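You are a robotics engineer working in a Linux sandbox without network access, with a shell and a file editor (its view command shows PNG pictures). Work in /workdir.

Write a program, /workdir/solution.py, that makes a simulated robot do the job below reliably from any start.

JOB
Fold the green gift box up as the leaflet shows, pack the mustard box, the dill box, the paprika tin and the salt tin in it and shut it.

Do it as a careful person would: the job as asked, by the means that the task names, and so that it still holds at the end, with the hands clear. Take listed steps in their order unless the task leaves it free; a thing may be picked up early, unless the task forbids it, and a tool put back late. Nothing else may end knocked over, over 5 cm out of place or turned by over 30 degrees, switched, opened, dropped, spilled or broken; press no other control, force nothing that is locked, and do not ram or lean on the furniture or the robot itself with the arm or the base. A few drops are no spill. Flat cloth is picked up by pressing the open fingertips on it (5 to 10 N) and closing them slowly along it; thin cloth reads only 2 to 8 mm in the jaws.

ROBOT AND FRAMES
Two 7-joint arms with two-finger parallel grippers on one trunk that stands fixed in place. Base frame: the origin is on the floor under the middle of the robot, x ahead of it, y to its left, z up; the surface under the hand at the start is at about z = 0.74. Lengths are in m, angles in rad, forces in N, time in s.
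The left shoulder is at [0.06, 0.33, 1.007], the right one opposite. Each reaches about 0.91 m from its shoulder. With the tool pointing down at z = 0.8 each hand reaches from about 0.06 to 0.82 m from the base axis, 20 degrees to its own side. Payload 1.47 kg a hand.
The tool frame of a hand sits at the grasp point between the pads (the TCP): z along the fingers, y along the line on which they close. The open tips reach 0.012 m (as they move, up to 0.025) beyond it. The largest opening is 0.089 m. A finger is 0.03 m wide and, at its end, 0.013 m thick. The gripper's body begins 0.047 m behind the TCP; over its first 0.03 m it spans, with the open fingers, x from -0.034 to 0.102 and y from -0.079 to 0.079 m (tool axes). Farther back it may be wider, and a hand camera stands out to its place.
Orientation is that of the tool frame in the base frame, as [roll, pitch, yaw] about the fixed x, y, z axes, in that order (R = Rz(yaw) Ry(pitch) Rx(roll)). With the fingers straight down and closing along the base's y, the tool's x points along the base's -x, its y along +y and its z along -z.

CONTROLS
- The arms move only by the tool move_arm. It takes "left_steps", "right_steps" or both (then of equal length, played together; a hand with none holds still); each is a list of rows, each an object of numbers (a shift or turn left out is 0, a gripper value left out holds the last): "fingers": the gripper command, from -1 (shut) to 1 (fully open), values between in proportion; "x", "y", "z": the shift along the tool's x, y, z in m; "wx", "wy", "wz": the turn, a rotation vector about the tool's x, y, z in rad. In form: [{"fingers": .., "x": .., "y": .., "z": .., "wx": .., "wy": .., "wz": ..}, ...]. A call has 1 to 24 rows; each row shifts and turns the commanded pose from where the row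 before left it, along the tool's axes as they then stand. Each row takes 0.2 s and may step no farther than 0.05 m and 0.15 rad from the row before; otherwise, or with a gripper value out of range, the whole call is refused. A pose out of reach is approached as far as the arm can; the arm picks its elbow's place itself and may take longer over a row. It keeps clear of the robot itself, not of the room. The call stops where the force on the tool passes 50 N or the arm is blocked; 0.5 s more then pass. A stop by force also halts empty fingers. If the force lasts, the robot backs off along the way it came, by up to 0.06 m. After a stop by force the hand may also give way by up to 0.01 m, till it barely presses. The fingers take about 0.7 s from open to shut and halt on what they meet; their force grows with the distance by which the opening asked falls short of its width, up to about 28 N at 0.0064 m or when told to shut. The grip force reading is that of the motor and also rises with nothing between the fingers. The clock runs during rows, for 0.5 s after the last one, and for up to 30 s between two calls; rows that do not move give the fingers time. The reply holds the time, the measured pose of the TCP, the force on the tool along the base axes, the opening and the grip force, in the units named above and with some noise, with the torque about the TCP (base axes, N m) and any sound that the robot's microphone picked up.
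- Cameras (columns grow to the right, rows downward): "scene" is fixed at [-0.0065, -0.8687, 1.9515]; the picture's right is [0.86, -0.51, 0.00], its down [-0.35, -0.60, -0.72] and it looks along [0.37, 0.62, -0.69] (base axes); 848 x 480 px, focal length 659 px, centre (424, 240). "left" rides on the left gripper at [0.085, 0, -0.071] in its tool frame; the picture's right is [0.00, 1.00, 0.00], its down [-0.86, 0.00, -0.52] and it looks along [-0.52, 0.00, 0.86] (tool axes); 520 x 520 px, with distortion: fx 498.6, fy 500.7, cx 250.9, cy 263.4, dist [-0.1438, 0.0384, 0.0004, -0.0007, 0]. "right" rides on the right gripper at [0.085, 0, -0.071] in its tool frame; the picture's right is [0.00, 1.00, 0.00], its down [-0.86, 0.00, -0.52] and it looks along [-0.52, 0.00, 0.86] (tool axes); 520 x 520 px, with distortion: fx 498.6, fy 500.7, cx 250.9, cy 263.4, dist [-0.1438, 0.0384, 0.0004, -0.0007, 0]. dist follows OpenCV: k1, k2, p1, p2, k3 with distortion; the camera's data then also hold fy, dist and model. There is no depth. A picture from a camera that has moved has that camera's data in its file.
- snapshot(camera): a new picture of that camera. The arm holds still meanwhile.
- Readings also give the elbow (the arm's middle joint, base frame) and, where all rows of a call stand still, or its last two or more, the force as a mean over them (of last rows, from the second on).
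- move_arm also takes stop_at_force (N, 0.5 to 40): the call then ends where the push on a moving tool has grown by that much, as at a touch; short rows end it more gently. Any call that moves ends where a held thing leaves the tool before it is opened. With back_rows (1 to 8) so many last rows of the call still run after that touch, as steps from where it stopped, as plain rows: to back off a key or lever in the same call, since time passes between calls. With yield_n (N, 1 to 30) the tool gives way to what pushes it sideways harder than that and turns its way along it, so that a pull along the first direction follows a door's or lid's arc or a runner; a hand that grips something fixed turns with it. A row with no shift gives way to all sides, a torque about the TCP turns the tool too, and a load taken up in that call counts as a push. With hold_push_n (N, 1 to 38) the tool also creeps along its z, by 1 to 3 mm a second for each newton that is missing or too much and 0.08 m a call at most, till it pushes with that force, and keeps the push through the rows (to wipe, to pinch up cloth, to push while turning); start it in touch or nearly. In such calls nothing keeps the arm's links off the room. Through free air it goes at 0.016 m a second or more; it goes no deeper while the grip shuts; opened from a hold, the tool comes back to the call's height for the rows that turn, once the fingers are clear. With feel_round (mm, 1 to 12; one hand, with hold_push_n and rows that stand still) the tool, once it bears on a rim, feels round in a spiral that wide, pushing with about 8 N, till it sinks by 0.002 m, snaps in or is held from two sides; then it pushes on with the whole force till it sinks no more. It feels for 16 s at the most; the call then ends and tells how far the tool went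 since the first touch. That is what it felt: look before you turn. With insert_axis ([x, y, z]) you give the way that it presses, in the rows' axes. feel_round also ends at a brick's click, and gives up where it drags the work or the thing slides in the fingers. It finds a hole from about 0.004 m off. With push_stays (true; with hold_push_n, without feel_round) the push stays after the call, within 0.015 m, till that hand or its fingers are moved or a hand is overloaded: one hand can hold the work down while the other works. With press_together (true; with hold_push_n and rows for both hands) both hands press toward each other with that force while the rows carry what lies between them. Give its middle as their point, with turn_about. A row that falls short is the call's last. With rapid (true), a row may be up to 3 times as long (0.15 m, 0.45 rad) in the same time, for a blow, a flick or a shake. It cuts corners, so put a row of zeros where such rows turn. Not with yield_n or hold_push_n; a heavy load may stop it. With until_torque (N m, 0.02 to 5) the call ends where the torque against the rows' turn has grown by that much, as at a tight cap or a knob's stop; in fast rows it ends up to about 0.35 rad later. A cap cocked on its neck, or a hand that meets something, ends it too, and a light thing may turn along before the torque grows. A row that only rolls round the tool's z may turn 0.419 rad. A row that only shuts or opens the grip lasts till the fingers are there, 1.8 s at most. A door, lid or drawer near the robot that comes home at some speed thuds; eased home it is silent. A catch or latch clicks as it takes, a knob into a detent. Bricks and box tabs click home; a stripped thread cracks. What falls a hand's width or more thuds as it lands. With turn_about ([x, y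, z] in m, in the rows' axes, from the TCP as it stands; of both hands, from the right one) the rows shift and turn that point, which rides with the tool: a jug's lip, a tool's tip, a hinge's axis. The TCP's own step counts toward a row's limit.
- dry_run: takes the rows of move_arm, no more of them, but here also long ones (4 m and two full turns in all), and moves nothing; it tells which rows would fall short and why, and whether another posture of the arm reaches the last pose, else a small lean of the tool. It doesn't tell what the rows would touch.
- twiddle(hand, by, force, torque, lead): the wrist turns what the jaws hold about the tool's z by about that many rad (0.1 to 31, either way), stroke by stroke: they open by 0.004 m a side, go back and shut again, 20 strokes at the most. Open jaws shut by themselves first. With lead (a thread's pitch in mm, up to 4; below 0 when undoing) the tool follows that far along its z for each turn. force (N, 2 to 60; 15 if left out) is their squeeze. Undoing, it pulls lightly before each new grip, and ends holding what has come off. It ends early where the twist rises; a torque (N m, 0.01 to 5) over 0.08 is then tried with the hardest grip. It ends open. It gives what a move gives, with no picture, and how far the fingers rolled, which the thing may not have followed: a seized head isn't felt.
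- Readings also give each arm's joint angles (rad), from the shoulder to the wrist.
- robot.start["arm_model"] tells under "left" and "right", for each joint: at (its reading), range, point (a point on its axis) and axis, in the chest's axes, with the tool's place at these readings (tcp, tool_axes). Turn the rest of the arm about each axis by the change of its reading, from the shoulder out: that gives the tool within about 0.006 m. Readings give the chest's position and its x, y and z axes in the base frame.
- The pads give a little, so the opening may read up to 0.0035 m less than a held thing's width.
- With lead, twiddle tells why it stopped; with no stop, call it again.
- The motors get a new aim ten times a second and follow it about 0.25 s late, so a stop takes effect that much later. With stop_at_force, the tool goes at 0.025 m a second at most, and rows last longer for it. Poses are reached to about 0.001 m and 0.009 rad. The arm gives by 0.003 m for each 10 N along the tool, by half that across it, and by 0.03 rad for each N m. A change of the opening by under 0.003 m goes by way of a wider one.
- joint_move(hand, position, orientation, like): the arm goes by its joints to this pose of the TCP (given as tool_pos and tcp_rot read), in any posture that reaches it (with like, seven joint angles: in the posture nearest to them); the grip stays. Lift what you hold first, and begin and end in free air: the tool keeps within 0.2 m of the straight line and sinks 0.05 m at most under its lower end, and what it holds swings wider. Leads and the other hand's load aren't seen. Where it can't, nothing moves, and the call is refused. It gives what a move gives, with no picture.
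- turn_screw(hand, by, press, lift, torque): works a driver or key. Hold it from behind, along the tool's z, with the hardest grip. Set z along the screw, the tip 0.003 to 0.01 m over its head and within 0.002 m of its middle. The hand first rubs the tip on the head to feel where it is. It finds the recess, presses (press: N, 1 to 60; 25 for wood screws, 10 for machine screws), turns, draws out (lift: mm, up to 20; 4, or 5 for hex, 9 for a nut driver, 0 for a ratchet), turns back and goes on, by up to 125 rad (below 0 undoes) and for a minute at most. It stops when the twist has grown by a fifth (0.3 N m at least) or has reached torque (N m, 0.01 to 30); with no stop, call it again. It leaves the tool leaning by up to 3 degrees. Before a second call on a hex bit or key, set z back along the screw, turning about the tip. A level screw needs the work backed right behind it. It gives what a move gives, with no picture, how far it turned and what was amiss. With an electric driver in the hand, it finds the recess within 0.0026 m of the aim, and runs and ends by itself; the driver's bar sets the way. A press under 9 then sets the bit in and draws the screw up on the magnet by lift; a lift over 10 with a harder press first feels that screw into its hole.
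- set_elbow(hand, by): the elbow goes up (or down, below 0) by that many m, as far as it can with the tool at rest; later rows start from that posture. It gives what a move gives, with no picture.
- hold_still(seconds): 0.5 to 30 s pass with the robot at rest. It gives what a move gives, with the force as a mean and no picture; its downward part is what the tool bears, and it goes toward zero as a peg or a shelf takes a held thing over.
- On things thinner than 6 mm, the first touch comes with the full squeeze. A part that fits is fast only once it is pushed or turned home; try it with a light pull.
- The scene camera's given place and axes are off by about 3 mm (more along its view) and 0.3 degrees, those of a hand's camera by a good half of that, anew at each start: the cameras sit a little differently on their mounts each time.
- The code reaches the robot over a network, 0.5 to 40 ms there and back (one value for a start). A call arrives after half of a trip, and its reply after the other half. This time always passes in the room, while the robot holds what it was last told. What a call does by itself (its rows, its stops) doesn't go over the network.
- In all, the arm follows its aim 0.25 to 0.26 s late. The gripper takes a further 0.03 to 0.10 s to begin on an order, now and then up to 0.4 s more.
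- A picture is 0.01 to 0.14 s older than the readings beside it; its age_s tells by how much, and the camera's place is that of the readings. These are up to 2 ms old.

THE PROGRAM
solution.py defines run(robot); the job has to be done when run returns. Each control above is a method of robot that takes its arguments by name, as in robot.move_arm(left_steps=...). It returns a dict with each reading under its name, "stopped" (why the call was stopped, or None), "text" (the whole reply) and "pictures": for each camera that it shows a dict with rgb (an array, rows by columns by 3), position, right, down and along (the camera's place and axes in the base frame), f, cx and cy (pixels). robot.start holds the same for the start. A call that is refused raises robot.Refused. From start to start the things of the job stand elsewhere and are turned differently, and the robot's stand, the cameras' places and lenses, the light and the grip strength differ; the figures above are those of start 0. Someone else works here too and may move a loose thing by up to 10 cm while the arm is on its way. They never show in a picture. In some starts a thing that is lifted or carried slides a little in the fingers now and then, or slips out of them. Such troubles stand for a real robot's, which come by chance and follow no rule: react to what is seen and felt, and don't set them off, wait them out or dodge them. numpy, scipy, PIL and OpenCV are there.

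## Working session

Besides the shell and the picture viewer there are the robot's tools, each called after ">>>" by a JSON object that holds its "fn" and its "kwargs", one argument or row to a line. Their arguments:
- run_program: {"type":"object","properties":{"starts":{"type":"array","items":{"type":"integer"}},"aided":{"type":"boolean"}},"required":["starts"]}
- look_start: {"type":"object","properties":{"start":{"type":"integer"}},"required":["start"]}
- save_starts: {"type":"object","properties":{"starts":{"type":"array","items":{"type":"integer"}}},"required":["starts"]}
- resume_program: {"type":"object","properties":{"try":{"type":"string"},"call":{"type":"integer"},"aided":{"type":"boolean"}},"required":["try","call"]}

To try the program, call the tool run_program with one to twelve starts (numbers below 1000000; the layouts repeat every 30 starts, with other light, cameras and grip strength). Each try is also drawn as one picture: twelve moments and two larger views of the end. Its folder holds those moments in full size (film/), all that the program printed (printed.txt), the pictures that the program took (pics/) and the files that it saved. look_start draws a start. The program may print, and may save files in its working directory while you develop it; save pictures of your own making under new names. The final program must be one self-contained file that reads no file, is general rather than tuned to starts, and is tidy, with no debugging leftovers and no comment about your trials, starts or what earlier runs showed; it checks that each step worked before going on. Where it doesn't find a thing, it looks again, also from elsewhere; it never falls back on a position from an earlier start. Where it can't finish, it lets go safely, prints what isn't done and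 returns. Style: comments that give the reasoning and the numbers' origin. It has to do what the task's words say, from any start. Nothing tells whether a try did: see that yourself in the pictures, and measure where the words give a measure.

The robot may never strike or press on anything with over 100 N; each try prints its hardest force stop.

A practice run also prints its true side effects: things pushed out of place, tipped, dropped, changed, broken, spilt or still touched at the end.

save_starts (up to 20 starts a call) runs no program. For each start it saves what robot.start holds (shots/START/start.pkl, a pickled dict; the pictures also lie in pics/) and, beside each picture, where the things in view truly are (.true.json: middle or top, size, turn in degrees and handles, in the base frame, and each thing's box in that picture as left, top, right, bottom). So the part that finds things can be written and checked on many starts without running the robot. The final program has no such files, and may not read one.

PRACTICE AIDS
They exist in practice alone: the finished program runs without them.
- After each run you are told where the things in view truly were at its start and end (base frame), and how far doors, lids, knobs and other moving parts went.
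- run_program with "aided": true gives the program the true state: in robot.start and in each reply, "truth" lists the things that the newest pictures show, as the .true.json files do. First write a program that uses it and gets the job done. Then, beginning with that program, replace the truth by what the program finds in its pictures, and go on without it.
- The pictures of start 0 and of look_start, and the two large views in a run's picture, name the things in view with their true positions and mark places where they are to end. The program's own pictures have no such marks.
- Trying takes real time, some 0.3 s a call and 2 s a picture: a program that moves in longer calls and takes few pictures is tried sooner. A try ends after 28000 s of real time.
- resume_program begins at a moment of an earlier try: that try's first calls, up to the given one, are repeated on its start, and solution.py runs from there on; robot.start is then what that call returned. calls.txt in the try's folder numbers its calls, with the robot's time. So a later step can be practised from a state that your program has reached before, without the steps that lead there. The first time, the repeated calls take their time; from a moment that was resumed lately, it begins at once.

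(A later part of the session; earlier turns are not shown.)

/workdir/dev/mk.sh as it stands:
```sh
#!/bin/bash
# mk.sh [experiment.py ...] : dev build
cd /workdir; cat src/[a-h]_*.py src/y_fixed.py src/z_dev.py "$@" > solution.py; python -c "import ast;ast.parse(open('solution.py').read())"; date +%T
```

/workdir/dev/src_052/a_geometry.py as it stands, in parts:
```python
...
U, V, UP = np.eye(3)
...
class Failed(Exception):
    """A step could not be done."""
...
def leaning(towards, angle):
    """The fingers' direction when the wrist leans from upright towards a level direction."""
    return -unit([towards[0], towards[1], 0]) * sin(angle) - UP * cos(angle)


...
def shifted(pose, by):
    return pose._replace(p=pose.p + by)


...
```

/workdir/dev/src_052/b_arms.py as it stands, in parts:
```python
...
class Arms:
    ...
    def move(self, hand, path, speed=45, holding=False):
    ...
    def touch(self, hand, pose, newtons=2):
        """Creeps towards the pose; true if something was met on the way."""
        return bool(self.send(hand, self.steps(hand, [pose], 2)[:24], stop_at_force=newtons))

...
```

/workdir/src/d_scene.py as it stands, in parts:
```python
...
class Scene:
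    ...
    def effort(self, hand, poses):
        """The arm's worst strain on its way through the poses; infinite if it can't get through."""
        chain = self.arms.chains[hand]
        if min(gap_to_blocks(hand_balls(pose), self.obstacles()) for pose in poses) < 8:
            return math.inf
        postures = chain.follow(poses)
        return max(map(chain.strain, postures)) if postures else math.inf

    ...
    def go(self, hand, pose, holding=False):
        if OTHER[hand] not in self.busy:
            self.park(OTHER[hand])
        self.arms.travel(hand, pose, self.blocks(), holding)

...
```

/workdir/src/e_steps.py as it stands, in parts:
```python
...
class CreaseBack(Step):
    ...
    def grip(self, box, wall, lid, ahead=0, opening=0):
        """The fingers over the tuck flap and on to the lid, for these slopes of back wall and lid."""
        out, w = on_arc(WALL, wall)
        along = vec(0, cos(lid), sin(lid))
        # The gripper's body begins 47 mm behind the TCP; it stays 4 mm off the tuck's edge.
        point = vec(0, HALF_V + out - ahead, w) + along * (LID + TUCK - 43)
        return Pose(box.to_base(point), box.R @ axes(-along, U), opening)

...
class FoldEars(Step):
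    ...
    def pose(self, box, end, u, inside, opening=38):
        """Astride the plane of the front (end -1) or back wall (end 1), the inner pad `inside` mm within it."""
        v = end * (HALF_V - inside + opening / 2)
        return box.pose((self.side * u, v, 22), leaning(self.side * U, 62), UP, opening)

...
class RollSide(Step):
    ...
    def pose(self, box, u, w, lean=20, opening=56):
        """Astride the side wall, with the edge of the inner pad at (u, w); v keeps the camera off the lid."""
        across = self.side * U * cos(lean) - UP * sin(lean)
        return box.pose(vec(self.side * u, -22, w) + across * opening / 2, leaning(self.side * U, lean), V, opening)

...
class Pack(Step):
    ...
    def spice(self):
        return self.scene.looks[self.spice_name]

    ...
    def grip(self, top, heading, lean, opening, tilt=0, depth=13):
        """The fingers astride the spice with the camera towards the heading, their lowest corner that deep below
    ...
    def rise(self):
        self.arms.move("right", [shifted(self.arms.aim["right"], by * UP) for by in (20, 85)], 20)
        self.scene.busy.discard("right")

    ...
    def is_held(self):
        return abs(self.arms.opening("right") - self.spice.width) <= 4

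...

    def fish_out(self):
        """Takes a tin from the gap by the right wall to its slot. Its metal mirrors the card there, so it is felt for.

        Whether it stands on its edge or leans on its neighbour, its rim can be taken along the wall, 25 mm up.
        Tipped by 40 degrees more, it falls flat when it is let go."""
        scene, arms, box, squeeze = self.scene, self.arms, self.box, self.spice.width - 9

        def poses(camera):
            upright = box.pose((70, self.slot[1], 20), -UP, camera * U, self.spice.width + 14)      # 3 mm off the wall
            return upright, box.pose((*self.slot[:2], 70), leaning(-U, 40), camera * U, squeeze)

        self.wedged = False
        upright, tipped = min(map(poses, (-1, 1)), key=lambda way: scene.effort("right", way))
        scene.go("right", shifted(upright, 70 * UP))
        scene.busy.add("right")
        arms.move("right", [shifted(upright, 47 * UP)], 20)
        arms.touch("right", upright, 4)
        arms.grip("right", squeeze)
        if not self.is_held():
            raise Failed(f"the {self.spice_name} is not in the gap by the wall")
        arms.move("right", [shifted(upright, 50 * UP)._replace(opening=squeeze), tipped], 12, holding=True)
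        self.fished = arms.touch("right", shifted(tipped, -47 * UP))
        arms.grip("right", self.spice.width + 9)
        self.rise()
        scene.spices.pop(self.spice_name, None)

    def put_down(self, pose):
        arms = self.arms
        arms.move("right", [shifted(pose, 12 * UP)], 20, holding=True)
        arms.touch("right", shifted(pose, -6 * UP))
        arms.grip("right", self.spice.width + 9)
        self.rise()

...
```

```bash
cd /workdir; cat src/d_scene.py src/f_job.py; cat src/z_dev.py
```

```text
# ---------------------------------------------------------------------------
# The scene: what is known of the things on the table, and the ways to look at
# them and to get to them.
# ---------------------------------------------------------------------------

SIDE_OF = {"left": 1, "right": -1}      # the sign of y on that hand's side


def view_pose(target, heading, towards, tilt):
    """The camera 430 mm from the target, from where it takes in the whole blank. The fingers point
    towards the heading, 31 degrees off the line of sight."""
    along = leaning(towards, tilt)
    R = axes(along, heading) @ turn(V, 31.2)
    return Pose(target - 430 * along - R @ vec(85, 0, -71), R, 89)


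class Scene:
    def __init__(self, robot):
        self.arms = Arms(robot)
        self.shifts = dict.fromkeys(("left", "right", "scene"), np.zeros(3))
        self.busy = set()       # hands that are at work on something
        self.box = None
        self.edge = None        # x of the table's front edge
        self.tray = None        # x, y, yaw
        self.spices = {}        # x, y, yaw of those that have been found and not yet taken
        self.looks = dict(SPICES)       # what each is thought to look like from above

    # Keeping clear.

    def obstacles(self):
        """The leaflet, which leans at the back of the table, and the tray with its spices."""
        blocks = []
        if self.edge is not None:
            R = turn(V, 20)
            blocks.append(Block(vec(self.edge + 410, 200, TABLE) + R @ (100, 0, 160), R, vec(100, 350, 160)))
        if self.tray is not None:
            half = vec(*TRAY_SIZE[:2], SPICE_TOP - TABLE) / 2
            blocks.append(Block(vec(*self.tray[:2], TABLE + half[2]), turn(UP, self.tray[2]), half))
        return blocks

    def blocks(self):
        table = Block(vec(0, 0, TABLE - 50), np.eye(3), vec(2000, 2000, 50))
        return [table] + self.obstacles() + (card_blocks(self.box) if self.box else [])

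    def rim(self):
        """The tray's rim as a string of small balls."""
        corners = rectangle(*TRAY_SIZE[:2]) @ turn(UP, self.tray[2])[:2, :2].T + self.tray[:2]
        return np.array([(*point, TABLE + 8, 3) for i in range(4) for point in np.linspace(corners[i - 1], corners[i], 25)])

    def tray_gap(self, box):
        return gap_to_blocks(self.rim(), card_blocks(box))

    def effort(self, hand, poses):
        """The arm's worst strain on its way through the poses; infinite if it can't get through."""
        chain = self.arms.chains[hand]
        if min(gap_to_blocks(hand_balls(pose), self.obstacles()) for pose in poses) < 8:
            return math.inf
        postures = chain.follow(poses)
        return max(map(chain.strain, postures)) if postures else math.inf

    # Getting about.

    def park(self, hand):
        pose = Pose(vec(380, 440 * SIDE_OF[hand], 1040), axes(-UP, U))
        if np.linalg.norm(self.arms.aim[hand].p - pose.p) > 10:
            self.arms.travel(hand, pose, self.blocks())

    def go(self, hand, pose, holding=False):
        if OTHER[hand] not in self.busy:
            self.park(OTHER[hand])
        self.arms.travel(hand, pose, self.blocks(), holding)

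    def reach(self, hand, pose, back=50):
        """Goes behind a pose at the box, makes sure that the box is still there, and comes up along the fingers."""
        self.go(hand, backed(pose, back))
        if not self.busy and box_moved(self.picture(hand), self.box):
            thought = self.box
            self.survey(hand)
            if np.linalg.norm(self.box.origin - thought.origin) > 5 or abs(self.box.yaw - thought.yaw) > 3:
                raise Failed("the box is no longer where it was")
            self.go(hand, backed(pose, back))
        self.busy.add(hand)
        self.arms.move(hand, [pose], 25)

    def withdraw(self, hand, by=70):
        """The hand first stops straining where it stands, or it would drag the box along."""
        pose = self.arms.pose(hand)
        self.arms.move(hand, [pose, backed(pose, by)])
        self.busy.discard(hand)

    def let_go(self):
        """Takes both hands off whatever they are doing. The one that holds the work down goes last,
        unless it hems the other in."""
        for hand in 2 * sorted(self.busy, key=lambda hand: hand in self.arms.holding):
            if hand in self.busy:
                with contextlib.suppress(Failed):
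                    if self.arms.opening(hand) > 1.5:
                        self.arms.grip(hand, min(self.arms.opening(hand) + 25, 89))
                    self.withdraw(hand, 100)
        if self.busy:
            raise Failed("a hand cannot be drawn back")

    # Looking.

    def picture(self, camera):
        data = self.arms.call("snapshot", camera=camera)["pictures"][camera]
        return Picture(data, np.vstack([self.arms.balls(hand) for hand in OTHER]), self.shifts[camera])

    def look_at(self, hand, target, towards=None, least_tilt=0, turns=(0, 40, -40)):
        """A picture from as nearly above the target as the arm can manage, or None. The camera stands
        off towards the shoulder unless told otherwise."""
        chain, other = self.arms.chains[hand], OTHER[hand]
        away = unit((target - chain.shoulder) * [1, 1, 0])
        for tilt, angle in itertools.product(range(least_tilt, 46, 10), turns):
            pose = view_pose(target, turn(UP, angle) @ away, -away if towards is None else towards, tilt)
            q = chain.solve(pose)
            if q is None or chain.strain(q) > DOABLE:
                continue
            if other not in self.busy or gap_between(chain.balls(q, 89), self.arms.balls(other)) > 30:
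                with contextlib.suppress(NoWay):
                    self.go(hand, pose)
                    return self.picture(hand)
        return None

    def sweep(self, first=()):
        """Pictures of these spots, and then of the whole table, part by part."""
        for x, y in [*first, *((620, y) for y in (-200, -450, 50, 300))]:
            picture = self.look_at("left" if y > 150 else "right", vec(x, y, TABLE))
            if picture:
                yield picture

    def find_blank(self):
        """Finds the flat blank, and with its help the cameras' errors and the table's edge."""
        def views():
            yield [self.picture(camera) for camera in self.shifts]
            for picture in self.sweep():
                yield [picture, self.picture("scene")]

        for pictures in views():
            self.box = search_box(pictures, Box(0, 0, 0), range(-180, 180, 6))
            if self.box:
                middle = self.box.to_base((0, 40, 0))
                pictures = [self.look_at("left", middle, turns=(110, -110)), self.look_at("left", middle), self.look_at("right", middle)]
                result = all(pictures) and calibrated(pictures, ("left", "left", "right"), self.box)
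                if result:
                    self.box, shifts = result
                    self.shifts.update(shifts)
                    self.edge = table_edge(pictures)
                    return
        raise Failed("the flat box is not to be seen")

    def find_spices(self, names, near):
        """Looks near a spot, then all over the table. The places of their neighbours are renewed on the way."""
        for picture in self.sweep([near]):
            for name in {*names, *self.spices}:
                place = search_spice(picture, self.looks[name], SPICE_TOP, picture.middle(SPICE_TOP), 230)
                if place is not None:
                    self.spices[name] = place
            missing = [name for name in names if name not in self.spices]
            if not missing:
                return
        raise Failed(f"the {missing[0]} is not to be seen")

    def find_tray(self):
        """Finds the spices, which are first sought beside the blank, and the tray round them."""
        self.find_spices(SPICES, (self.edge + 230, self.box.y - 400))
        middle = np.mean([place[:2] for place in self.spices.values()], axis=0)
        self.tray = search_tray([next(self.sweep([middle]))], middle)

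    def survey(self, hand, creases=(), least_tilt=0, seen_from=None):
        """Measures anew where the box is and how far these creases are folded. Returns the picture.
        The camera stands off to the hand's own side, unless a direction in box axes is given."""
        if self.box.folds.get("back", 0) > 60:      # the raised lid creeps, and each degree of it would look like 1 mm
            creases = list(dict.fromkeys([*creases, "lid"]))
        for viewer, tilt in ((hand, least_tilt), (OTHER[hand], least_tilt), (hand, 30), (OTHER[hand], 30)):
            corners = np.vstack(card_faces(self.box, UP))
            middle = (corners.min(0) + corners.max(0)) / 2
            middle = np.mean([middle, middle, *(block.middle for block in card_blocks(self.box, creases))], axis=0)
            towards = vec(-0.5, SIDE_OF[viewer], 0) if seen_from is None else self.box.R @ seen_from
            picture = self.look_at(viewer, middle, towards, tilt) or self.look_at(viewer, middle)
            box = picture and (measure_box([picture], self.box, creases)
                               or search_box([picture], self.box, self.box.yaw + np.arange(-45, 46, 5), creases))
            if box:
                self.box = box
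                return picture
            self.let_go()
        raise Failed("the box is not to be seen, or not in the shape that it should have")


# ---------------------------------------------------------------------------
# The job: each step is given a place where both hands can do it, is done, is
# checked, and is tried again if need be.
# ---------------------------------------------------------------------------

def best_place(scene, steps):
    """The box at the place that suits the first step, and as many as may be of those after it."""
    def suited(box):
        return len(list(itertools.takewhile(lambda step: step.suits(box, EASY, 10), steps)))

    # The box stays near the table's edge and in the middle between the arms, as far as the tray allows.
    yaws = steps[0].yaws
    places = sorted(itertools.product((95, 75), range(60, 400, 20), yaws),
                    key=lambda place: abs(place[1] - 140) + 6 * abs(place[2] - yaws[0]) - 2 * place[0])
    boxes = [scene.box.at(scene.edge + x, y, scene.box.yaw + wrap(yaw - scene.box.yaw)) for x, y, yaw in places]
    best, most = None, 0
    for box in boxes:
        count = suited(box)
        if count > most:
            best, most = box, count
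        if most == len(steps):
            break
    best = best or next((box for box in boxes if steps[0].suits(box, DOABLE, 5)), None)
    if best is None:
        raise Failed("there is no place on the table where the hands can do it")
    return best


def way_round_tray(scene, goal):
    """The box at short intervals on its way to the goal. It is turned as far to the left of the goal as needed."""
    least = min(12, scene.tray_gap(scene.box) - 1)
    for y in np.arange(goal.y, 460, 20):
        way = [scene.box]
        for place in (vec(goal.x, y, scene.box.yaw), vec(goal.x, y, goal.yaw), vec(goal.x, goal.y, goal.yaw)):
            start = vec(way[-1].x, way[-1].y, way[-1].yaw)
            n = math.ceil(max(abs(place[2] - start[2]) / 6, np.linalg.norm((place - start)[:2]) / 20))
            way += [goal.at(*between) for between in np.linspace(start, place, n + 1)[1:]]
        if min(map(scene.tray_gap, way)) >= least:
            return way
    raise Failed("there is no way for the box past the tray")


def slide_box(scene, steps):
    """Takes the box by its front wall and slides it to a place that suits the next steps."""
    def grips(camera):
        return [box.pose((0, -HALF_V, 30), -UP, camera * U, 0) for box in way]

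    scene.let_go()
    way = way_round_tray(scene, best_place(scene, steps))
    effort, hand, camera = min((scene.effort(hand, grips(camera)), hand, camera) for hand in OTHER for camera in (-1, 1))
    if effort == math.inf:
        raise Failed("neither hand can slide the box to its place")
    scene.reach(hand, grips(camera)[0]._replace(opening=45), 60)
    steps[0].pinch(hand)
    scene.arms.move(hand, grips(camera), holding=True)
    scene.box = way[-1]
    scene.arms.grip(hand, 45)
    scene.withdraw(hand)
    scene.survey(hand)


def carry_out(scene, steps):
    """Does the first of the steps."""
    step, trouble = steps[0], None
    for _ in range(5):
        try:
            # A place that only just suits is given up if a hand has found no way there.
            if not step.suits(scene.box, *((EASY, 10) if isinstance(trouble, NoWay) else (DOABLE, 0))):
                slide_box(scene, steps)
                if not step.suits(scene.box, DOABLE, 0):
                    raise Failed("the box has not come to lie where it was to")
            step.act()
            trouble = Failed("it did not come out as it should")
        except Failed as failure:
            trouble = failure
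            scene.let_go()
        if step.done():
            return
    raise trouble


def run(robot):
    scene = Scene(robot)
    steps = [RaiseFront(scene, 1), LiftBack(scene, -1), CreaseBack(scene, -1), FoldEars(scene, -1), FoldEars(scene, 1),
             LiftSide(scene, 1), RollSide(scene, 1), LiftSide(scene, -1), RollSide(scene, -1),
             *(Pack(scene, name, side) for name, side in zip(SPICES, (-1, 1, 1, -1))),
             BendLidFlaps(scene, 1), ShutLid(scene, -1)]
    try:
        scene.find_blank()
        scene.find_tray()
        while steps:
            carry_out(scene, steps)
            steps.pop(0)
        print("The box is folded, packed and shut.")
    except (Failed, robot.Refused) as trouble:
        print(f"Stopped, as {trouble}. Not done: {', '.join(step.name for step in steps)}.")
    try:
        scene.let_go()
        for hand in OTHER:
            scene.park(hand)
    except (Failed, robot.Refused) as trouble:
        print(f"The hands are not quite out of the way, as {trouble}.")


import os, time, sys, pickle
np.set_printoptions(precision=1, suppress=True, linewidth=170)
START = int(os.getcwd().split('start')[-1]) if 'start' in os.getcwd() else -1
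SUBSTITUTE = False
def log(*a):
    with open('log.txt', 'a') as f: f.write(' '.join(map(str, a)) + '\n')
NAMES = {'front wall': 'front', 'back wall': 'back', 'lid': 'lid', 'tuck flap': 'tuck'}
for s_, n_ in ((-1, 'left'), (1, 'right')):
    for a_, b_ in (('front ear', 'front ear'), ('back ear', 'back ear'), ('lid wing', 'wing'), ('outer wall', 'outer'), ('wall top', 'strip'), ('inner wall', 'inner')):
        NAMES[n_ + ' ' + a_] = (b_, s_)
SHORT = {v: ''.join(w[0] for w in k.split()) for k, v in NAMES.items()}
TRUE_NAME = {v: k for k, v in NAMES.items()}
I_ = lambda v: ','.join('%d' % round(float(x)) for x in v)
class Spy:
    """passes calls on, collects truth"""
    def __init__(s, robot):
        s.r = robot; s.start = dict(robot.start); s.Refused = robot.Refused; s.truth = {}; s.n = 0; s.seen = {}; s.lines = set(); s.kept = []
        for k, v in FIXED.items(): s.start.setdefault(k, v)
        s.take(robot.start); s.scene = None; s.places = {}
    def take(s, r):
        s.fresh = []
        for t in r.get('truth', []):
            n = t['name'].replace('green gift box ', ''); s.truth[n] = t; s.fresh.append(n)
        for line in r.get('text', '').split('\n'):
            if not re.match(r'(t|chest \w+|(left|right)_(tool_pos|tcp_rot|ft_force|wrist_torque|opening|gripper_force|joint angles|elbow|mean force)):', line) and line.strip():
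                key = re.sub(r'[-\d.]+', '', line)
                if key not in s.lines or 'heard' in line or 'reach' in line:
                    s.lines.add(key); log('   TEXT', line[:160])
        if r.get('stopped') and 'as was asked' not in r['stopped']: log('   STOP', r['stopped'][:100])
        return r
    def changes(s):
        T = s.truth; out = []
        for n in T:
            if 'now' in T[n] and n in NAMES and abs(T[n]['now'] - s.seen.get(n, 0)) >= 0.9:
                s.seen[n] = T[n]['now']; out.append('%s=%.0f' % (SHORT[NAMES[n]], s.seen[n]))
            if n in SPICES and 'centre' in T[n]:
                p = 1000 * np.array(T[n]['centre'])
                if np.abs(p - s.places.setdefault(n, p)).max() > 2.5:
                    s.places[n] = p; out.append('%s@%s/%.0f' % (n[0], I_(s.scene.box.from_base(p)), T[n].get('tilt', 0)))
        return ' '.join(out)
    def true_place(s):
        b = s.truth.get('green gift box')
        return None if not b else vec(1000 * b['centre'][0], 1000 * b['centre'][1], b['yaw'])
    def off(s, B):
        p = s.true_place()
        return '' if p is None or B is None else 'box ' + I_([*B.from_base([*p[:2], TABLE])[:2], wrap(p[2] - B.yaw), s.truth['green gift box'].get('tilt', 0)])
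    def __getattr__(s, name):
        def f(**kw):
            s.n += 1
            try: r = s.take(getattr(s.r, name)(**kw))
            except s.Refused as e:
                s.n -= 1; log('FAILED refused', name, str(e)[:200]); raise
            if name == 'joint_move' and np.abs(np.array(r[kw['hand'] + '_joint angles']) - kw['like']).max() > 0.3: log('FAILED posture', r[kw['hand'] + '_joint angles'], np.round(kw['like'], 2).tolist())
            chain, fr = [], sys._getframe(1)
            while fr:
                chain.append(fr); fr = fr.f_back
            names = [c.f_code.co_name for c in chain]
            via = [n for n in names if n not in ('call', 'send', 'f', 'survey_', 'carry_out', 'carry_out_', 'run', 'run_', 'done_', 'act_', '<module>')][:3]
            line = next((c.f_lineno for c in chain if c.f_code.co_name in ('act', 'slide_box')), 0)
            B = s.scene.box if s.scene and s.scene.box else Box(0, 0, 0)
            if name == 'snapshot':
                log('%d snap %s %s' % (s.n, kw['camera'], '<'.join(via[1:])), s.changes())
            else:
                h = kw['hand'] if 'hand' in kw else 'left' if 'left_steps' in kw else 'right' if 'right_steps' in kw else s.hand
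                s.hand = h
                R = Rotation.from_euler('xyz', r[h + '_tcp_rot']).as_matrix(); o = 1000 * r[h + '_opening']
                tip = 1000 * np.array(r[h + '_tool_pos']) + R[:, 2] * tip_length(min(o, 89))
                log('%d t%.0f %s:%d %s' % (s.n, r['t'], '<'.join(via[:2]), line, h[0]), I_(B.from_base(tip)), 'F', I_(np.array(r[h + '_ft_force']) @ B.R), 'o%.0f' % o,
                    'H%.0f' % r[OTHER[h] + '_ft_force'][2], s.off(B), s.changes())
                with open('elbows.txt', 'a') as f_: f_.write(repr((s.n, s.step, '<'.join(via[:2]), h, *([list(map(float, r[g + k])) for k in ('_elbow', '_joint angles', '_tool_pos', '_tcp_rot')] for g in (h, OTHER[h])))) + '\n')
            return r
        return f
    hand = "left"; step = None
def state_of(scene):
    B = scene.box
    return dict(box=B and (B.x, B.y, B.yaw, dict(B.folds)), edge=scene.edge, tray=scene.tray, spices=dict(scene.spices), shifts=dict(scene.shifts), busy=set(scene.busy))
_init, _picture, _survey, _carry_out, _run, _find_blank, _find_tray, _best_place = Scene.__init__, Scene.picture, Scene.survey, carry_out, run, Scene.find_blank, Scene.find_tray, best_place
def init_(s, robot):
    _init(s, robot); robot.scene = s
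Scene.__init__ = init_
def picture_(s, camera):
    spy = s.arms.robot; p = _picture(s, camera); names = []; fr = sys._getframe(1)
    while fr: names.append(fr.f_code.co_name); fr = fr.f_back
    spy.kept.append(dict(n=spy.n, camera=camera, balls=np.vstack([s.arms.balls(h) for h in OTHER]), state=state_of(s), truth=dict(spy.truth), fresh=list(spy.fresh), via=names[:6], step=getattr(spy, 'step', None)))
    pickle.dump(spy.kept, open('kept.pkl', 'wb'))
    return p
Scene.picture = picture_
def survey_(s, hand, creases=(), *a, **k):
    spy = s.arms.robot; t = time.process_time(); before = s.box; failure = None
    try: p = _survey(s, hand, creases, *a, **k)
    except Failed as e:
        if not (SUBSTITUTE and spy.truth): raise
        failure = e; p = s.picture(hand)
    spy.kept[-1]['creases'] = list(creases); spy.kept[-1]['result'] = state_of(s)['box']
    if s.box.folds.get('back', 0) > 60: creases = list(dict.fromkeys([*creases, 'lid']))
    true = {c: spy.truth[TRUE_NAME[c]]['now'] for c in creases if TRUE_NAME[c] in spy.fresh}
    log('SURVEY', I_([s.box.x, s.box.y, s.box.yaw]), spy.off(s.box), ' '.join('%s=%.0f(%s)' % (SHORT[c], s.box.folds.get(c, 0), '%.0f' % true[c] if c in true else '?') for c in creases), 'cpu%.1f' % (time.process_time() - t))
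    if spy.truth:
        place = spy.true_place(); wrong = {c: a for c, a in true.items() if abs(a - s.box.folds.get(c, 0)) > 15}
        if failure or wrong or np.linalg.norm(place[:2] - (s.box.x, s.box.y)) > 6:
            log('VISION-ERR', failure, wrong)
            if SUBSTITUTE: s.box = before.at(place[0], place[1], before.yaw + wrap(place[2] - before.yaw)).folded(true)
    return p
Scene.survey = survey_
def find_blank_(s):
    _find_blank(s); log('BLANK', I_([s.box.x, s.box.y, s.box.yaw]), s.arms.robot.off(s.box), 'edge', s.edge, s.shifts['left'], s.shifts['right'], 'cpu%.0f' % time.process_time())
Scene.find_blank = find_blank_
def find_tray_(s):
    _find_tray(s); T = s.arms.robot.truth
    log('TRAY', s.tray, *(n[0] + ' ' + (I_(p[:2] - 1000 * np.array(T[n]['centre'][:2])) if n in T else I_(p)) for n, p in s.spices.items()), 'cpu%.0f' % time.process_time())
Scene.find_tray = find_tray_
def best_place(scene, steps):
    t = time.process_time(); b = _best_place(scene, steps); log('PLACE', I_([b.x, b.y, b.yaw]), 'cpu%.1f' % (time.process_time() - t)); return b
def carry_out(scene, steps):
    spy = scene.arms.robot; spy.step = steps[0].name
    log('STEP', steps[0].name, 'call', spy.n, 'cpu%.0f' % time.process_time())
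    spy.__dict__.setdefault('states', {})[spy.n] = dict(state_of(scene), left=len(steps), holding=dict(scene.arms.holding)); pickle.dump(spy.states, open('states.pkl', 'wb'))
    return _carry_out(scene, steps)
def failed_init(s, m):
    Exception.__init__(s, m)
    if 'come out' not in m: log('FAILED', m)
Failed.__init__ = failed_init
def run(robot):
    spy = Spy(robot)
    try: (experiment if 'experiment' in globals() else _run)(spy)
    finally: log('END cpu%.0f' % time.process_time())
_pdone0 = Pack.done
def pdone0_(s):
    r = _pdone0(s); T = s.arms.robot.truth.get(s.spice_name); p = s.arms.robot.true_place()
    if T and p is not None:
        q = s.box.at(*p).from_base(1000 * np.array(T['centre']))
        if not r or np.abs(q - s.slot - (0, 2, -9)).max() > 5: log('PACKED', s.spice_name, r, s.in_box, I_([*q, wrap(T.get('yaw', 0) - s.box.yaw - 90), T.get('tilt', 0)]))
    elif not r: log('PACKED', s.spice_name, r, s.in_box)
    return r
Pack.done = pdone0_
```

View /workdir/runs/052_start160/film.png

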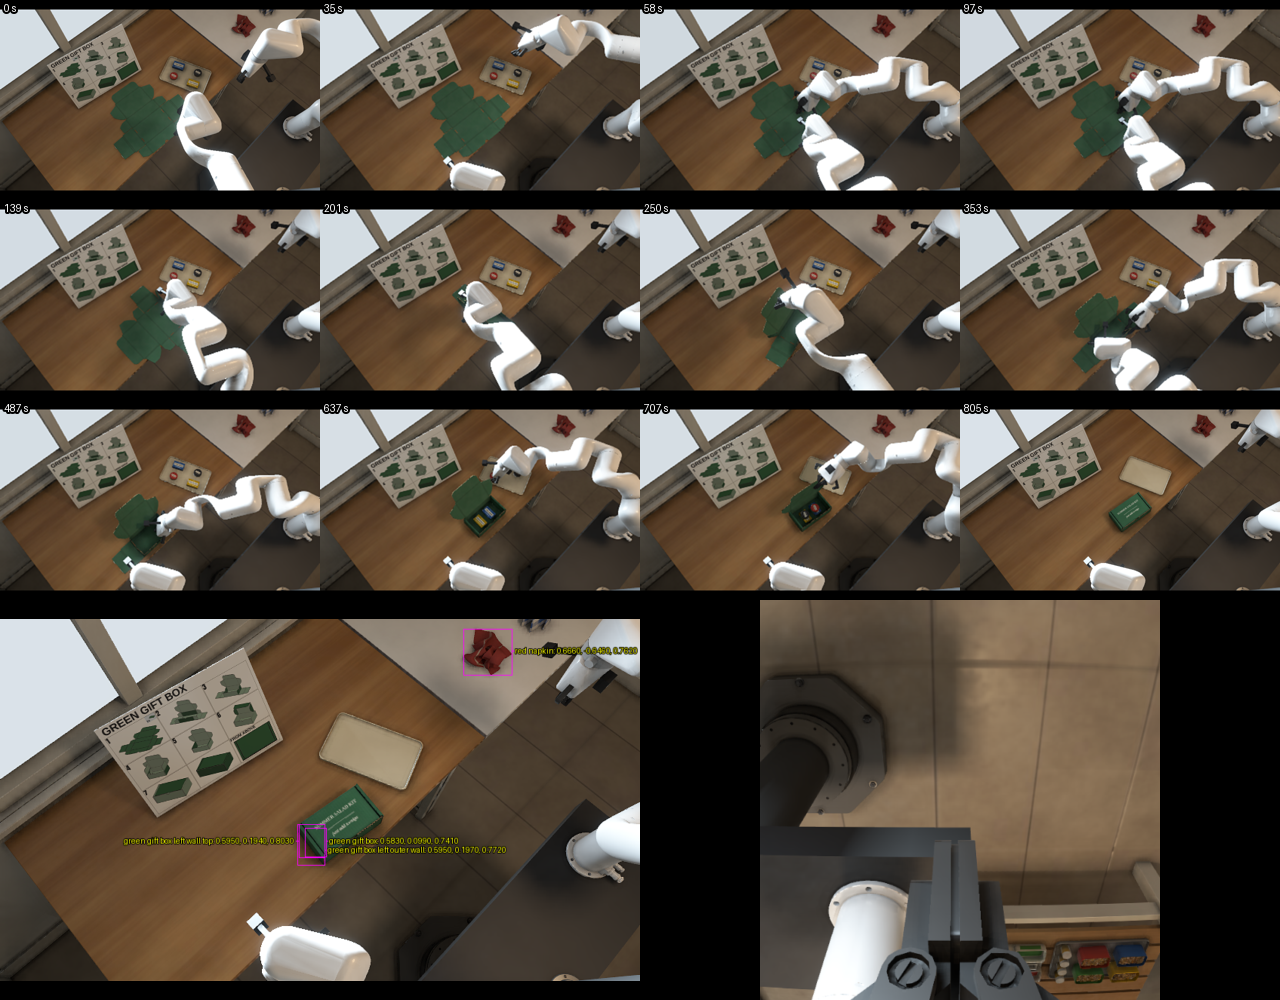

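```bash
cd /workdir; sed -n 1,120p src/a_geometry.py; grep -n "def " src/b_arms.py; sed -n '/def move/,/def push/p' src/b_arms.py
```

```text
"""Folds the green gift box from its flat blank, packs the four spices in it and shuts it.

The order is the leaflet's: front and back wall up, ears in, side walls rolled over the ears till
their tabs click, spices in, wings and tuck flap bent, lid shut. After each step the box is measured
in a new picture, and a step that has not worked is done again.
"""

import contextlib
import functools
import itertools
import math
import re
from collections import namedtuple

import cv2
import numpy as np
from scipy.spatial.transform import Rotation

# ---------------------------------------------------------------------------
# Geometry. Lengths are in mm and angles in degrees; only the class Arms talks
# to the robot in m and rad.
# ---------------------------------------------------------------------------

U, V, UP = np.eye(3)
OTHER = {"left": "right", "right": "left"}
TABLE = 740.0       # height of the table's top

# A pose of the TCP, and the opening that goes with it (None: as it is).
Pose = namedtuple("Pose", "p R opening", defaults=[None])


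class Failed(Exception):
    """A step could not be done."""


class NoWay(Failed):
    """A hand cannot get to where it is wanted."""


def sin(a):
    return math.sin(math.radians(a))


def cos(a):
    return math.cos(math.radians(a))


def wrap(a):
    return (a + 180) % 360 - 180


def vec(*v):
    return np.array(v, float)


def unit(v):
    return np.asarray(v, float) / np.linalg.norm(v)


def turn(axis, angle):
    return cv2.Rodrigues(unit(axis) * math.radians(angle))[0]


def turn_between(R0, R1):
    """The rotation vector (rad, in the axes of R0) that leads from R0 to R1."""
    return cv2.Rodrigues(R0.T @ R1)[0].ravel()


def between_poses(a, b, share):
    return Pose(a.p + share * (b.p - a.p), a.R @ cv2.Rodrigues(share * turn_between(a.R, b.R))[0])


def axes(z, x):
    """Tool axes with the fingers along z and the camera as near to x as can be."""
    z = unit(z)
    x = unit(np.asarray(x, float) - z * np.dot(x, z))
    return np.column_stack([x, np.cross(z, x), z])


def leaning(towards, angle):
    """The fingers' direction when the wrist leans from upright towards a level direction."""
    return -unit([towards[0], towards[1], 0]) * sin(angle) - UP * cos(angle)


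def tip_length(opening):
    """How far the tips stand beyond the TCP. They ride on 55 mm links: 12 mm open, 24.5 mm shut."""
    return math.sqrt(55 ** 2 - (opening / 2 - 9) ** 2) - 29.76


def shifted(pose, by):
    return pose._replace(p=pose.p + by)


def swung(pose, spot, axis, angle):
    """The pose turned about a spot that is given in its own axes."""
    arm, R = pose.R @ spot, turn(axis, angle)
    return pose._replace(p=pose.p + arm - R @ arm, R=R @ pose.R)


def backed(pose, by):
    """The pose drawn back along its own fingers."""
    return shifted(pose, -by * pose.R[:, 2])


# ---------------------------------------------------------------------------
# The blank, measured in rectified pictures. Box axes: u to the right, v towards
# the lid, w up, from the middle of the floor's underside.
# ---------------------------------------------------------------------------

CARD = 3.0                          # thickness; the creases lie half way up
HALF_U, HALF_V = 98.0, 56.5         # creases round the floor
WALL = 61.0                         # height of front and back wall
EAR_U = 95.0                        # creases of the ears
SIDE, STRIP, INNER = 61.5, 6.8, 59.2    # outer wall, wall top, inner wall
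LID, TUCK = 110.0, 54.5
WING_U = 87.5                       # creases of the lid's wings
FLAP_U = HALF_U + SIDE + STRIP + INNER      # end of a flat side flap
TUCK_V = HALF_V + WALL + LID + TUCK         # end of the flat tuck flap

# A panel hangs on its parent by a crease; `out` is the way it points while flat.
13:    def __init__(self, model, chest, chest_axes):
26:    def forward(self, q):
35:    def jacobian(self, q):
42:    def near(self, pose, q):
60:    def strain(self, q):
65:    def solve(self, pose):
74:    def follow(self, poses):
82:    def balls(self, q, opening, sway=0):
89:def hand_balls(pose):
105:def card_blocks(box, names=PANELS):
114:def gap_to_blocks(balls, blocks):
121:def gap_between(balls, others):
129:    def __init__(self, robot):
139:    def call(self, control, **arguments):
144:    def pose(self, hand):
148:    def opening(self, hand):
151:    def tip(self, hand):
155:    def force(self, hand):
158:    def joints(self, hand):
161:    def balls(self, hand):
164:    def give(self, hand):
170:    def steps(self, hand, path, speed):
180:    def send(self, hand, steps, **options):
192:    def take_note(self, hand, last):
214:    def bear(hand, stopped, holding=False):
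220:    def move(self, hand, path, speed=45, holding=False):
230:    def swing(self, hand, pose, q):
244:    def hold_down(self, hand, force):
251:    def push(self, hand, path, force, in_touch=True, **options):
263:    def touch(self, hand, pose, newtons=2):
267:    def grip(self, hand, opening):
272:    def wait(self, seconds):
275:    def travel(self, hand, goal, blocks, holding=False):
289:        def between(q0, q1):
293:        def gap(q):
297:        def drawn_back(q):
306:        def length(way):
312:        def clear(q):
341:def thinned(start, path):
    def move(self, hand, path, speed=45, holding=False):
        steps = self.steps(hand, path, speed)
        while steps:
            if stopped := self.send(hand, steps[:24]):
                self.bear(hand, stopped, holding)
                row = re.search(r"row (\d+)", stopped)
                steps = self.steps(hand, steps[min(int(row.group(1)) if row else 24, 24, len(steps)) - 1:], speed)
            else:
                steps = steps[24:]

    def swing(self, hand, pose, q):
        """Goes to the pose by the joints, and ends in that posture; false if the robot will not."""
        angles = Rotation.from_matrix(pose.R).as_euler("xyz")
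        for _ in range(3):
            try:
                self.reading = self.call("joint_move", hand=hand, position=(pose.p / 1000).tolist(),
                                         orientation=angles.tolist(), like=q.tolist())
            except self.robot.Refused:
                return False
            if not (stopped := self.take_note(hand, pose)):
                return True
            self.bear(hand, stopped)
        raise Failed(f"the {hand} hand was {stopped}")

    def hold_down(self, hand, force):
        """An outstretched arm gives so far that the robot takes it for blocked; it then has to push less."""
        for share in (1, 0.85, 0.7):
            if not self.push(hand, [self.aim[hand]] * 12, share * force, push_stays=True):
                break
        self.holding[hand] = share * force

    def push(self, hand, path, force, in_touch=True, **options):
```

```bash
cd /workdir/dev; python - <<'EOF'
from ed import *
s = open('../src/e_steps.py').read()
a = s.index('    def fish_out(self):'); b = s.index('    def put_down(self, pose):')
new = '''    def fish_out(self):
        """Takes a tin from the gap by the right wall to its slot. Its metal mirrors the card there, so it is felt for.

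        Whether it stands on its edge or leans on its neighbour, its rim can be taken along the wall, 25 mm up.
        Tipped on by 40 degrees, it falls flat when it is let go; the arm can only tip it towards the front."""
        scene, arms, box, squeeze = self.scene, self.arms, self.box, self.spice.width - 9
        self.wedged = False
        upright = box.pose((70, self.slot[1], 20), -UP, U, self.spice.width + 14)       # 3 mm off the wall
        lifted = shifted(upright, 55 * UP)._replace(opening=squeeze)
        turned, tipped = (box.pose((*self.slot[:2], 75), leaning(-V, angle), V, squeeze) for angle in (15, 40))
        if scene.effort("right", [upright, lifted, turned, tipped]) == math.inf:
            raise Failed(f"the {self.spice_name} cannot be got at")
        scene.go("right", shifted(upright, 70 * UP))
        scene.busy.add("right")
        arms.move("right", [shifted(upright, 47 * UP)], 20)
        arms.touch("right", upright, 4)
        arms.grip("right", squeeze)
        if not self.is_held():
            raise Failed(f"the {self.spice_name} is not in the gap by the wall")
        arms.move("right", [lifted, turned, tipped], 12, holding=True)
        self.fished = arms.touch("right", shifted(tipped, -52 * UP))
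        arms.grip("right", self.spice.width + 9)
        self.rise()
        scene.spices.pop(self.spice_name, None)

'''
open('../src/e_steps.py', 'w').write(s[:a] + new + s[b:])
EOF
cd ..; sed -n '/def follow/,/def balls/p;/def steps/,/def send/p;/def take_note/,/def move/p;/def touch/,/def wait/p' src/b_arms.py; dev/mk.sh dev/x_top.py
```

```text
    def follow(self, poses):
        """Postures along a path, or None if some part of it is out of reach."""
        postures = [self.solve(poses[0])]
        for pose in poses[1:]:
            if postures[-1] is not None:
                postures.append(self.near(pose, postures[-1]))
        return None if postures[-1] is None else postures

    def balls(self, q, opening, sway=0):
    def steps(self, hand, path, speed):
        """The path cut into poses a row apart: `speed` mm and 0.14 rad at most (the robot allows 0.15)."""
        last, steps = self.aim[hand], []
        for pose in path:
            angle = np.linalg.norm(turn_between(last.R, pose.R))
            n = max(1, math.ceil(np.linalg.norm(pose.p - last.p) / speed), math.ceil(angle / 0.14))
            steps += [between_poses(last, pose, k / n)._replace(opening=pose.opening) for k in range(1, n + 1)]
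            last = pose
        return steps

    def send(self, hand, steps, **options):
    def take_note(self, hand, last):
        """Takes in the reply to a move that was to end at this pose. Returns why it stopped, or None."""
        self.holding.pop(hand, None)
        stopped, fell_short = self.reading["stopped"], "out of reach" in self.reading["text"]
        if fell_short and not stopped and np.linalg.norm(self.pose(hand).p - last.p) > 10:
            stopped = "sent out of its reach"
        # Rows count from the robot's own aim, which can't be read. The pose shows it to about 1 mm,
        # and less well under a load, so a reading is only blended in unless the robot has moved the aim.
        force = self.force(hand)
        loaded = np.linalg.norm(force) > 1.5
        share = 1.0 if stopped or fell_short or hand in self.unsure else 0.0 if loaded else 0.4
        self.aim[hand] = between_poses(last, shifted(self.pose(hand), -self.give(hand) @ force * loaded), share)
        if not loaded:
            self.unsure.discard(hand)
        # A jolt on either hand ends the push of the one that holds the work down; it is then taken up anew.
        other = OTHER[hand]
        if other in self.holding and self.force(other)[2] < -0.5 * self.holding[other][2]:
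            self.aim[other] = self.pose(other)
            self.hold_down(other, self.holding[other])
        return stopped

    @staticmethod
    def bear(hand, stopped, holding=False):
        """A move goes on after a jolt on the other hand. The robot also halts when card that both
        fingers touched leaves them; that only matters if something is meant to be held."""
        if not ("held thing" in stopped and not holding or f"({OTHER[hand]} hand)" in stopped):
            raise Failed(f"the {hand} hand was {stopped}")

    def move(self, hand, path, speed=45, holding=False):
    def touch(self, hand, pose, newtons=2):
        """Creeps towards the pose; true if something was met on the way."""
        return bool(self.send(hand, self.steps(hand, [pose], 2)[:24], stop_at_force=newtons))

    def grip(self, hand, opening):
        """Sets the fingers and returns the opening at which they came to rest."""
        self.move(hand, [self.aim[hand]._replace(opening=opening)])
        return self.opening(hand)

    def wait(self, seconds):
03:37:53
```

>>> {"fn": "resume_program", "kwargs": {
  "try": "052_start144",
  "call": 317,
  "aided": true
}}

```text
start 144: the program ran to its end; ended at 835 s after 121 calls; force stops 0; side effects: none; picture: runs/059_start144/film.png
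truly, at the start (base frame, m): green gift box middle [0.534, 0.258, 0.741], turned -84.0 degrees; mustard box middle [0.62, -0.336, 0.753], turned 115.0 degrees; green gift box inside top [0.538, 0.258, 0.743], turned -84.0 degrees; dill box middle [0.646, -0.196, 0.753], turned 115.0 degrees; paprika tin middle [0.575, -0.224, 0.753], turned 106.0 degrees; salt tin middle [0.69, -0.308, 0.753], turned 106.0 degrees; seasoning tray middle [0.633, -0.266, 0.746], turned 112.0 degrees; green gift box right front ear middle [0.46, 0.13, 0.741], turned to -0.0 degrees (shut 90.0, open 0.0); green gift box front wall middle [0.447, 0.249, 0.741], turned to 0.0 degrees (shut 90.0, open 0.0); green gift box right outer wall middle [0.546, 0.129, 0.741], turned to -0.0 degrees (shut 90.0, open 0.0); green gift box right wall top middle [0.549, 0.096, 0.741], turned to 0.0 degrees (shut 90.0, open 0.0); green gift box right inner wall middle [0.553, 0.063, 0.741], turned to 0.0 degrees (shut 90.0, open 0.0); green gift box right back ear middle [0.631, 0.147, 0.741], turned to 0.0 degrees (shut 90.0, open 0.0); green gift box left front ear middle [0.437, 0.369, 0.741], turned to -0.0 degrees (shut 90.0, open 0.0); green gift box back wall middle [0.62, 0.266, 0.741], turned to -0.0 degrees (shut 90.0, open 0.0); green gift box left outer wall middle [0.521, 0.386, 0.741], turned to -0.0 degrees (shut 90.0, open 0.0)
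truly, at the end (base frame, m): green gift box middle [0.483, 0.203, 0.741], turned -76.0 degrees; mustard box middle [0.473, 0.233, 0.752], turned -166.0 degrees; green gift box inside top [0.487, 0.204, 0.743], turned -76.0 degrees; dill box middle [0.485, 0.183, 0.752], turned 19.0 degrees; paprika tin middle [0.527, 0.032, 0.749], turned -176.0 degrees; salt tin middle [0.69, -0.308, 0.753], turned 106.0 degrees; green gift box left inner wall middle [0.456, 0.312, 0.806], turned to 49.8 degrees (shut 90.0, open 0.0); green gift box left wall top middle [0.45, 0.338, 0.789], turned to 56.4 degrees (shut 90.0, open 0.0); green gift box tuck flap middle [0.633, 0.239, 0.899], turned to 0.3 degrees (shut 90.0, open 0.0); green gift box left lid wing middle [0.552, 0.332, 0.842], turned to 0.2 degrees (shut 90.0, open 0.0); green gift box left outer wall middle [0.455, 0.319, 0.764], turned to 46.2 degrees (shut 90.0, open 0.0); green gift box left front ear middle [0.428, 0.289, 0.772], turned to 85.8 degrees (shut 90.0, open 0.0); green gift box lid middle [0.577, 0.226, 0.841], turned to -42.8 degrees (shut 90.0, open 0.0); green gift box left back ear middle [0.492, 0.304, 0.772], turned to 87.5 degrees (shut 90.0, open 0.0); green gift box right lid wing middle [0.604, 0.119, 0.842], turned to 0.1 degrees (shut 90.0, open 0.0); green gift box right wall top middle [0.505, 0.11, 0.803], turned to 80.9 degrees (shut 90.0, open 0.0)
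truly, parts that move: green gift box right front ear turns from 90 (shut) to 0 (open) degrees: -0 at the start, -0 to -0 on the way, -0 at the end; green gift box front wall turns from 90 (shut) to 0 (open) degrees: 0 at the start, 0 to 86.8 on the way, 86.7 at the end; green gift box right outer wall turns from 90 (shut) to 0 (open) degrees: -0 at the start, -0 to 89.6 on the way, 89.6 at the end; green gift box right wall top turns from 90 (shut) to 0 (open) degrees: 0 at the start, 0 to 81.1 on the way, 80.9 at the end; green gift box right inner wall turns from 90 (shut) to 0 (open) degrees: 0 at the start, 0 to 98.3 on the way, 98.3 at the end; green gift box right back ear turns from 90 (shut) to 0 (open) degrees: 0 at the start, 0 to 89.5 on the way, 89.5 at the end; green gift box left front ear turns from 90 (shut) to 0 (open) degrees: -0 at the start, -0 to 85.8 on the way, 85.8 at the end; green gift box back wall turns from 90 (shut) to 0 (open) degrees: -0 at the start, -0 to 91 on the way, 87.9 at the end
```

```bash
cd /workdir; grep -E "===|fish|FAILED|GAVE|NOT|STOP" runs/059_start144/log.txt | cut -c1-220
```

```text
=== DROP 82 0 true 63,5,27 118 done False False True
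9 t606 move<fish_out:1696 r 70,2,67 F 1,0,0 o60 H-0 box 0,2,0,0 
10 t611 touch<fish_out:1696 r 70,3,23 F 0,0,1 o60 H0 box 0,2,0,1 l=-46
12 t617 move<fish_out:1696 r 33,2,76 F 0,-1,0 o45 H0 box 0,2,0,0 p@33,-7,75/158
13 t622 touch<fish_out:1696 r 32,3,38 F 0,0,0 o45 H-0 box 0,2,0,0 p@32,-6,38/158
=== AFTER 32,-8,30 180 label True dill 35,-2,12
=== DROP 62 0 true 65,1,24 140 done False False True
32 t652 move<fish_out:1696 r 69,1,67 F 0,0,0 o60 H-0 box -1,1,0,0 
33 t657 touch<fish_out:1696 r 70,3,23 F 1,-1,1 o60 H-0 box -1,1,0,1 l=-47 bw=90
35 t663 move<fish_out:1696 r 33,0,76 F -1,1,-1 o46 H0 box 1,1,0,0 p@33,-3,75/179 l=-43
36 t669 touch<fish_out:1696 r 33,2,32 F 1,0,0 o46 H0 box 1,1,0,0 p@33,-2,31/179
=== AFTER 33,-2,30 180 label True dill 35,-2,12
=== DROP 72 0 true 80,-2,26 90 done False False True
55 t698 move<fish_out:1696 r 69,2,67 F -1,0,0 o60 H0 box 0,2,0,0 
56 t704 touch<fish_out:1696 r 70,3,23 F 0,-1,0 o60 H0 box 0,2,0,0 d@35,0,12/0 l=-45 bw=89
58 t709 move<fish_out:1696 r 33,0,75 F 0,1,0 o46 H-0 box 0,3,0,0 p@34,4,84/50
59 t714 touch<fish_out:1696 r 33,0,35 F 0,0,0 o46 H0 box 0,3,0,0 p@34,4,44/50
=== AFTER 32,-14,30 0 label True dill 35,-1,12
=== DROP 70 30 true 74,5,26 90 done False False True
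78 t746 move<fish_out:1696 r 71,2,67 F 0,-1,0 o60 H1 box 0,2,0,0 
79 t752 touch<fish_out:1696 r 70,3,22 F 0,0,1 o60 H-0 box 0,2,0,0 p@75,8,26/90 l=-45
81 t757 move<fish_out:1696 r 34,1,75 F 0,1,0 o46 H-0 box 0,2,0,0 p@33,2,82/130
82 t762 touch<fish_out:1696 r 32,0,38 F 0,0,1 o46 H-0 box 0,2,0,0 p@32,1,44/130
=== AFTER 33,-15,30 180 label True dill 35,-1,12
=== DROP 85 30 true 54,3,23 34 done False True True
101 t793 move<fish_out:1696 r 70,1,68 F 0,0,0 o60 H0 box 1,1,-1,0 
102 t799 touch<fish_out:1696 r 70,2,20 F 0,-1,2 o60 H-0 box 1,1,0,2 p@54,4,26/35
104 t805 move<fish_out:1696 r 34,1,75 F 0,1,-1 o46 H-1 box 0,3,0,0 p@33,-14,68/7
105 t810 touch<fish_out:1696 r 32,1,39 F -1,0,0 o46 H-0 box 0,3,0,0 p@32,-14,33/7
=== AFTER 32,-16,30 0 label True dill 20,-2,12
=== DROP 100 30 true 177,4,9 180 done False False True
=== AFTER 177,4,9 180 label True dill 20,-1,12
NOT FLAT
```

```bash
cd /workdir; mkdir -p dev/src_060; cp src/* dev/src_060/; cat src/[a-f]_*.py > dev/solution_060.py; dev/mk.sh
```

```text
03:43:22
```

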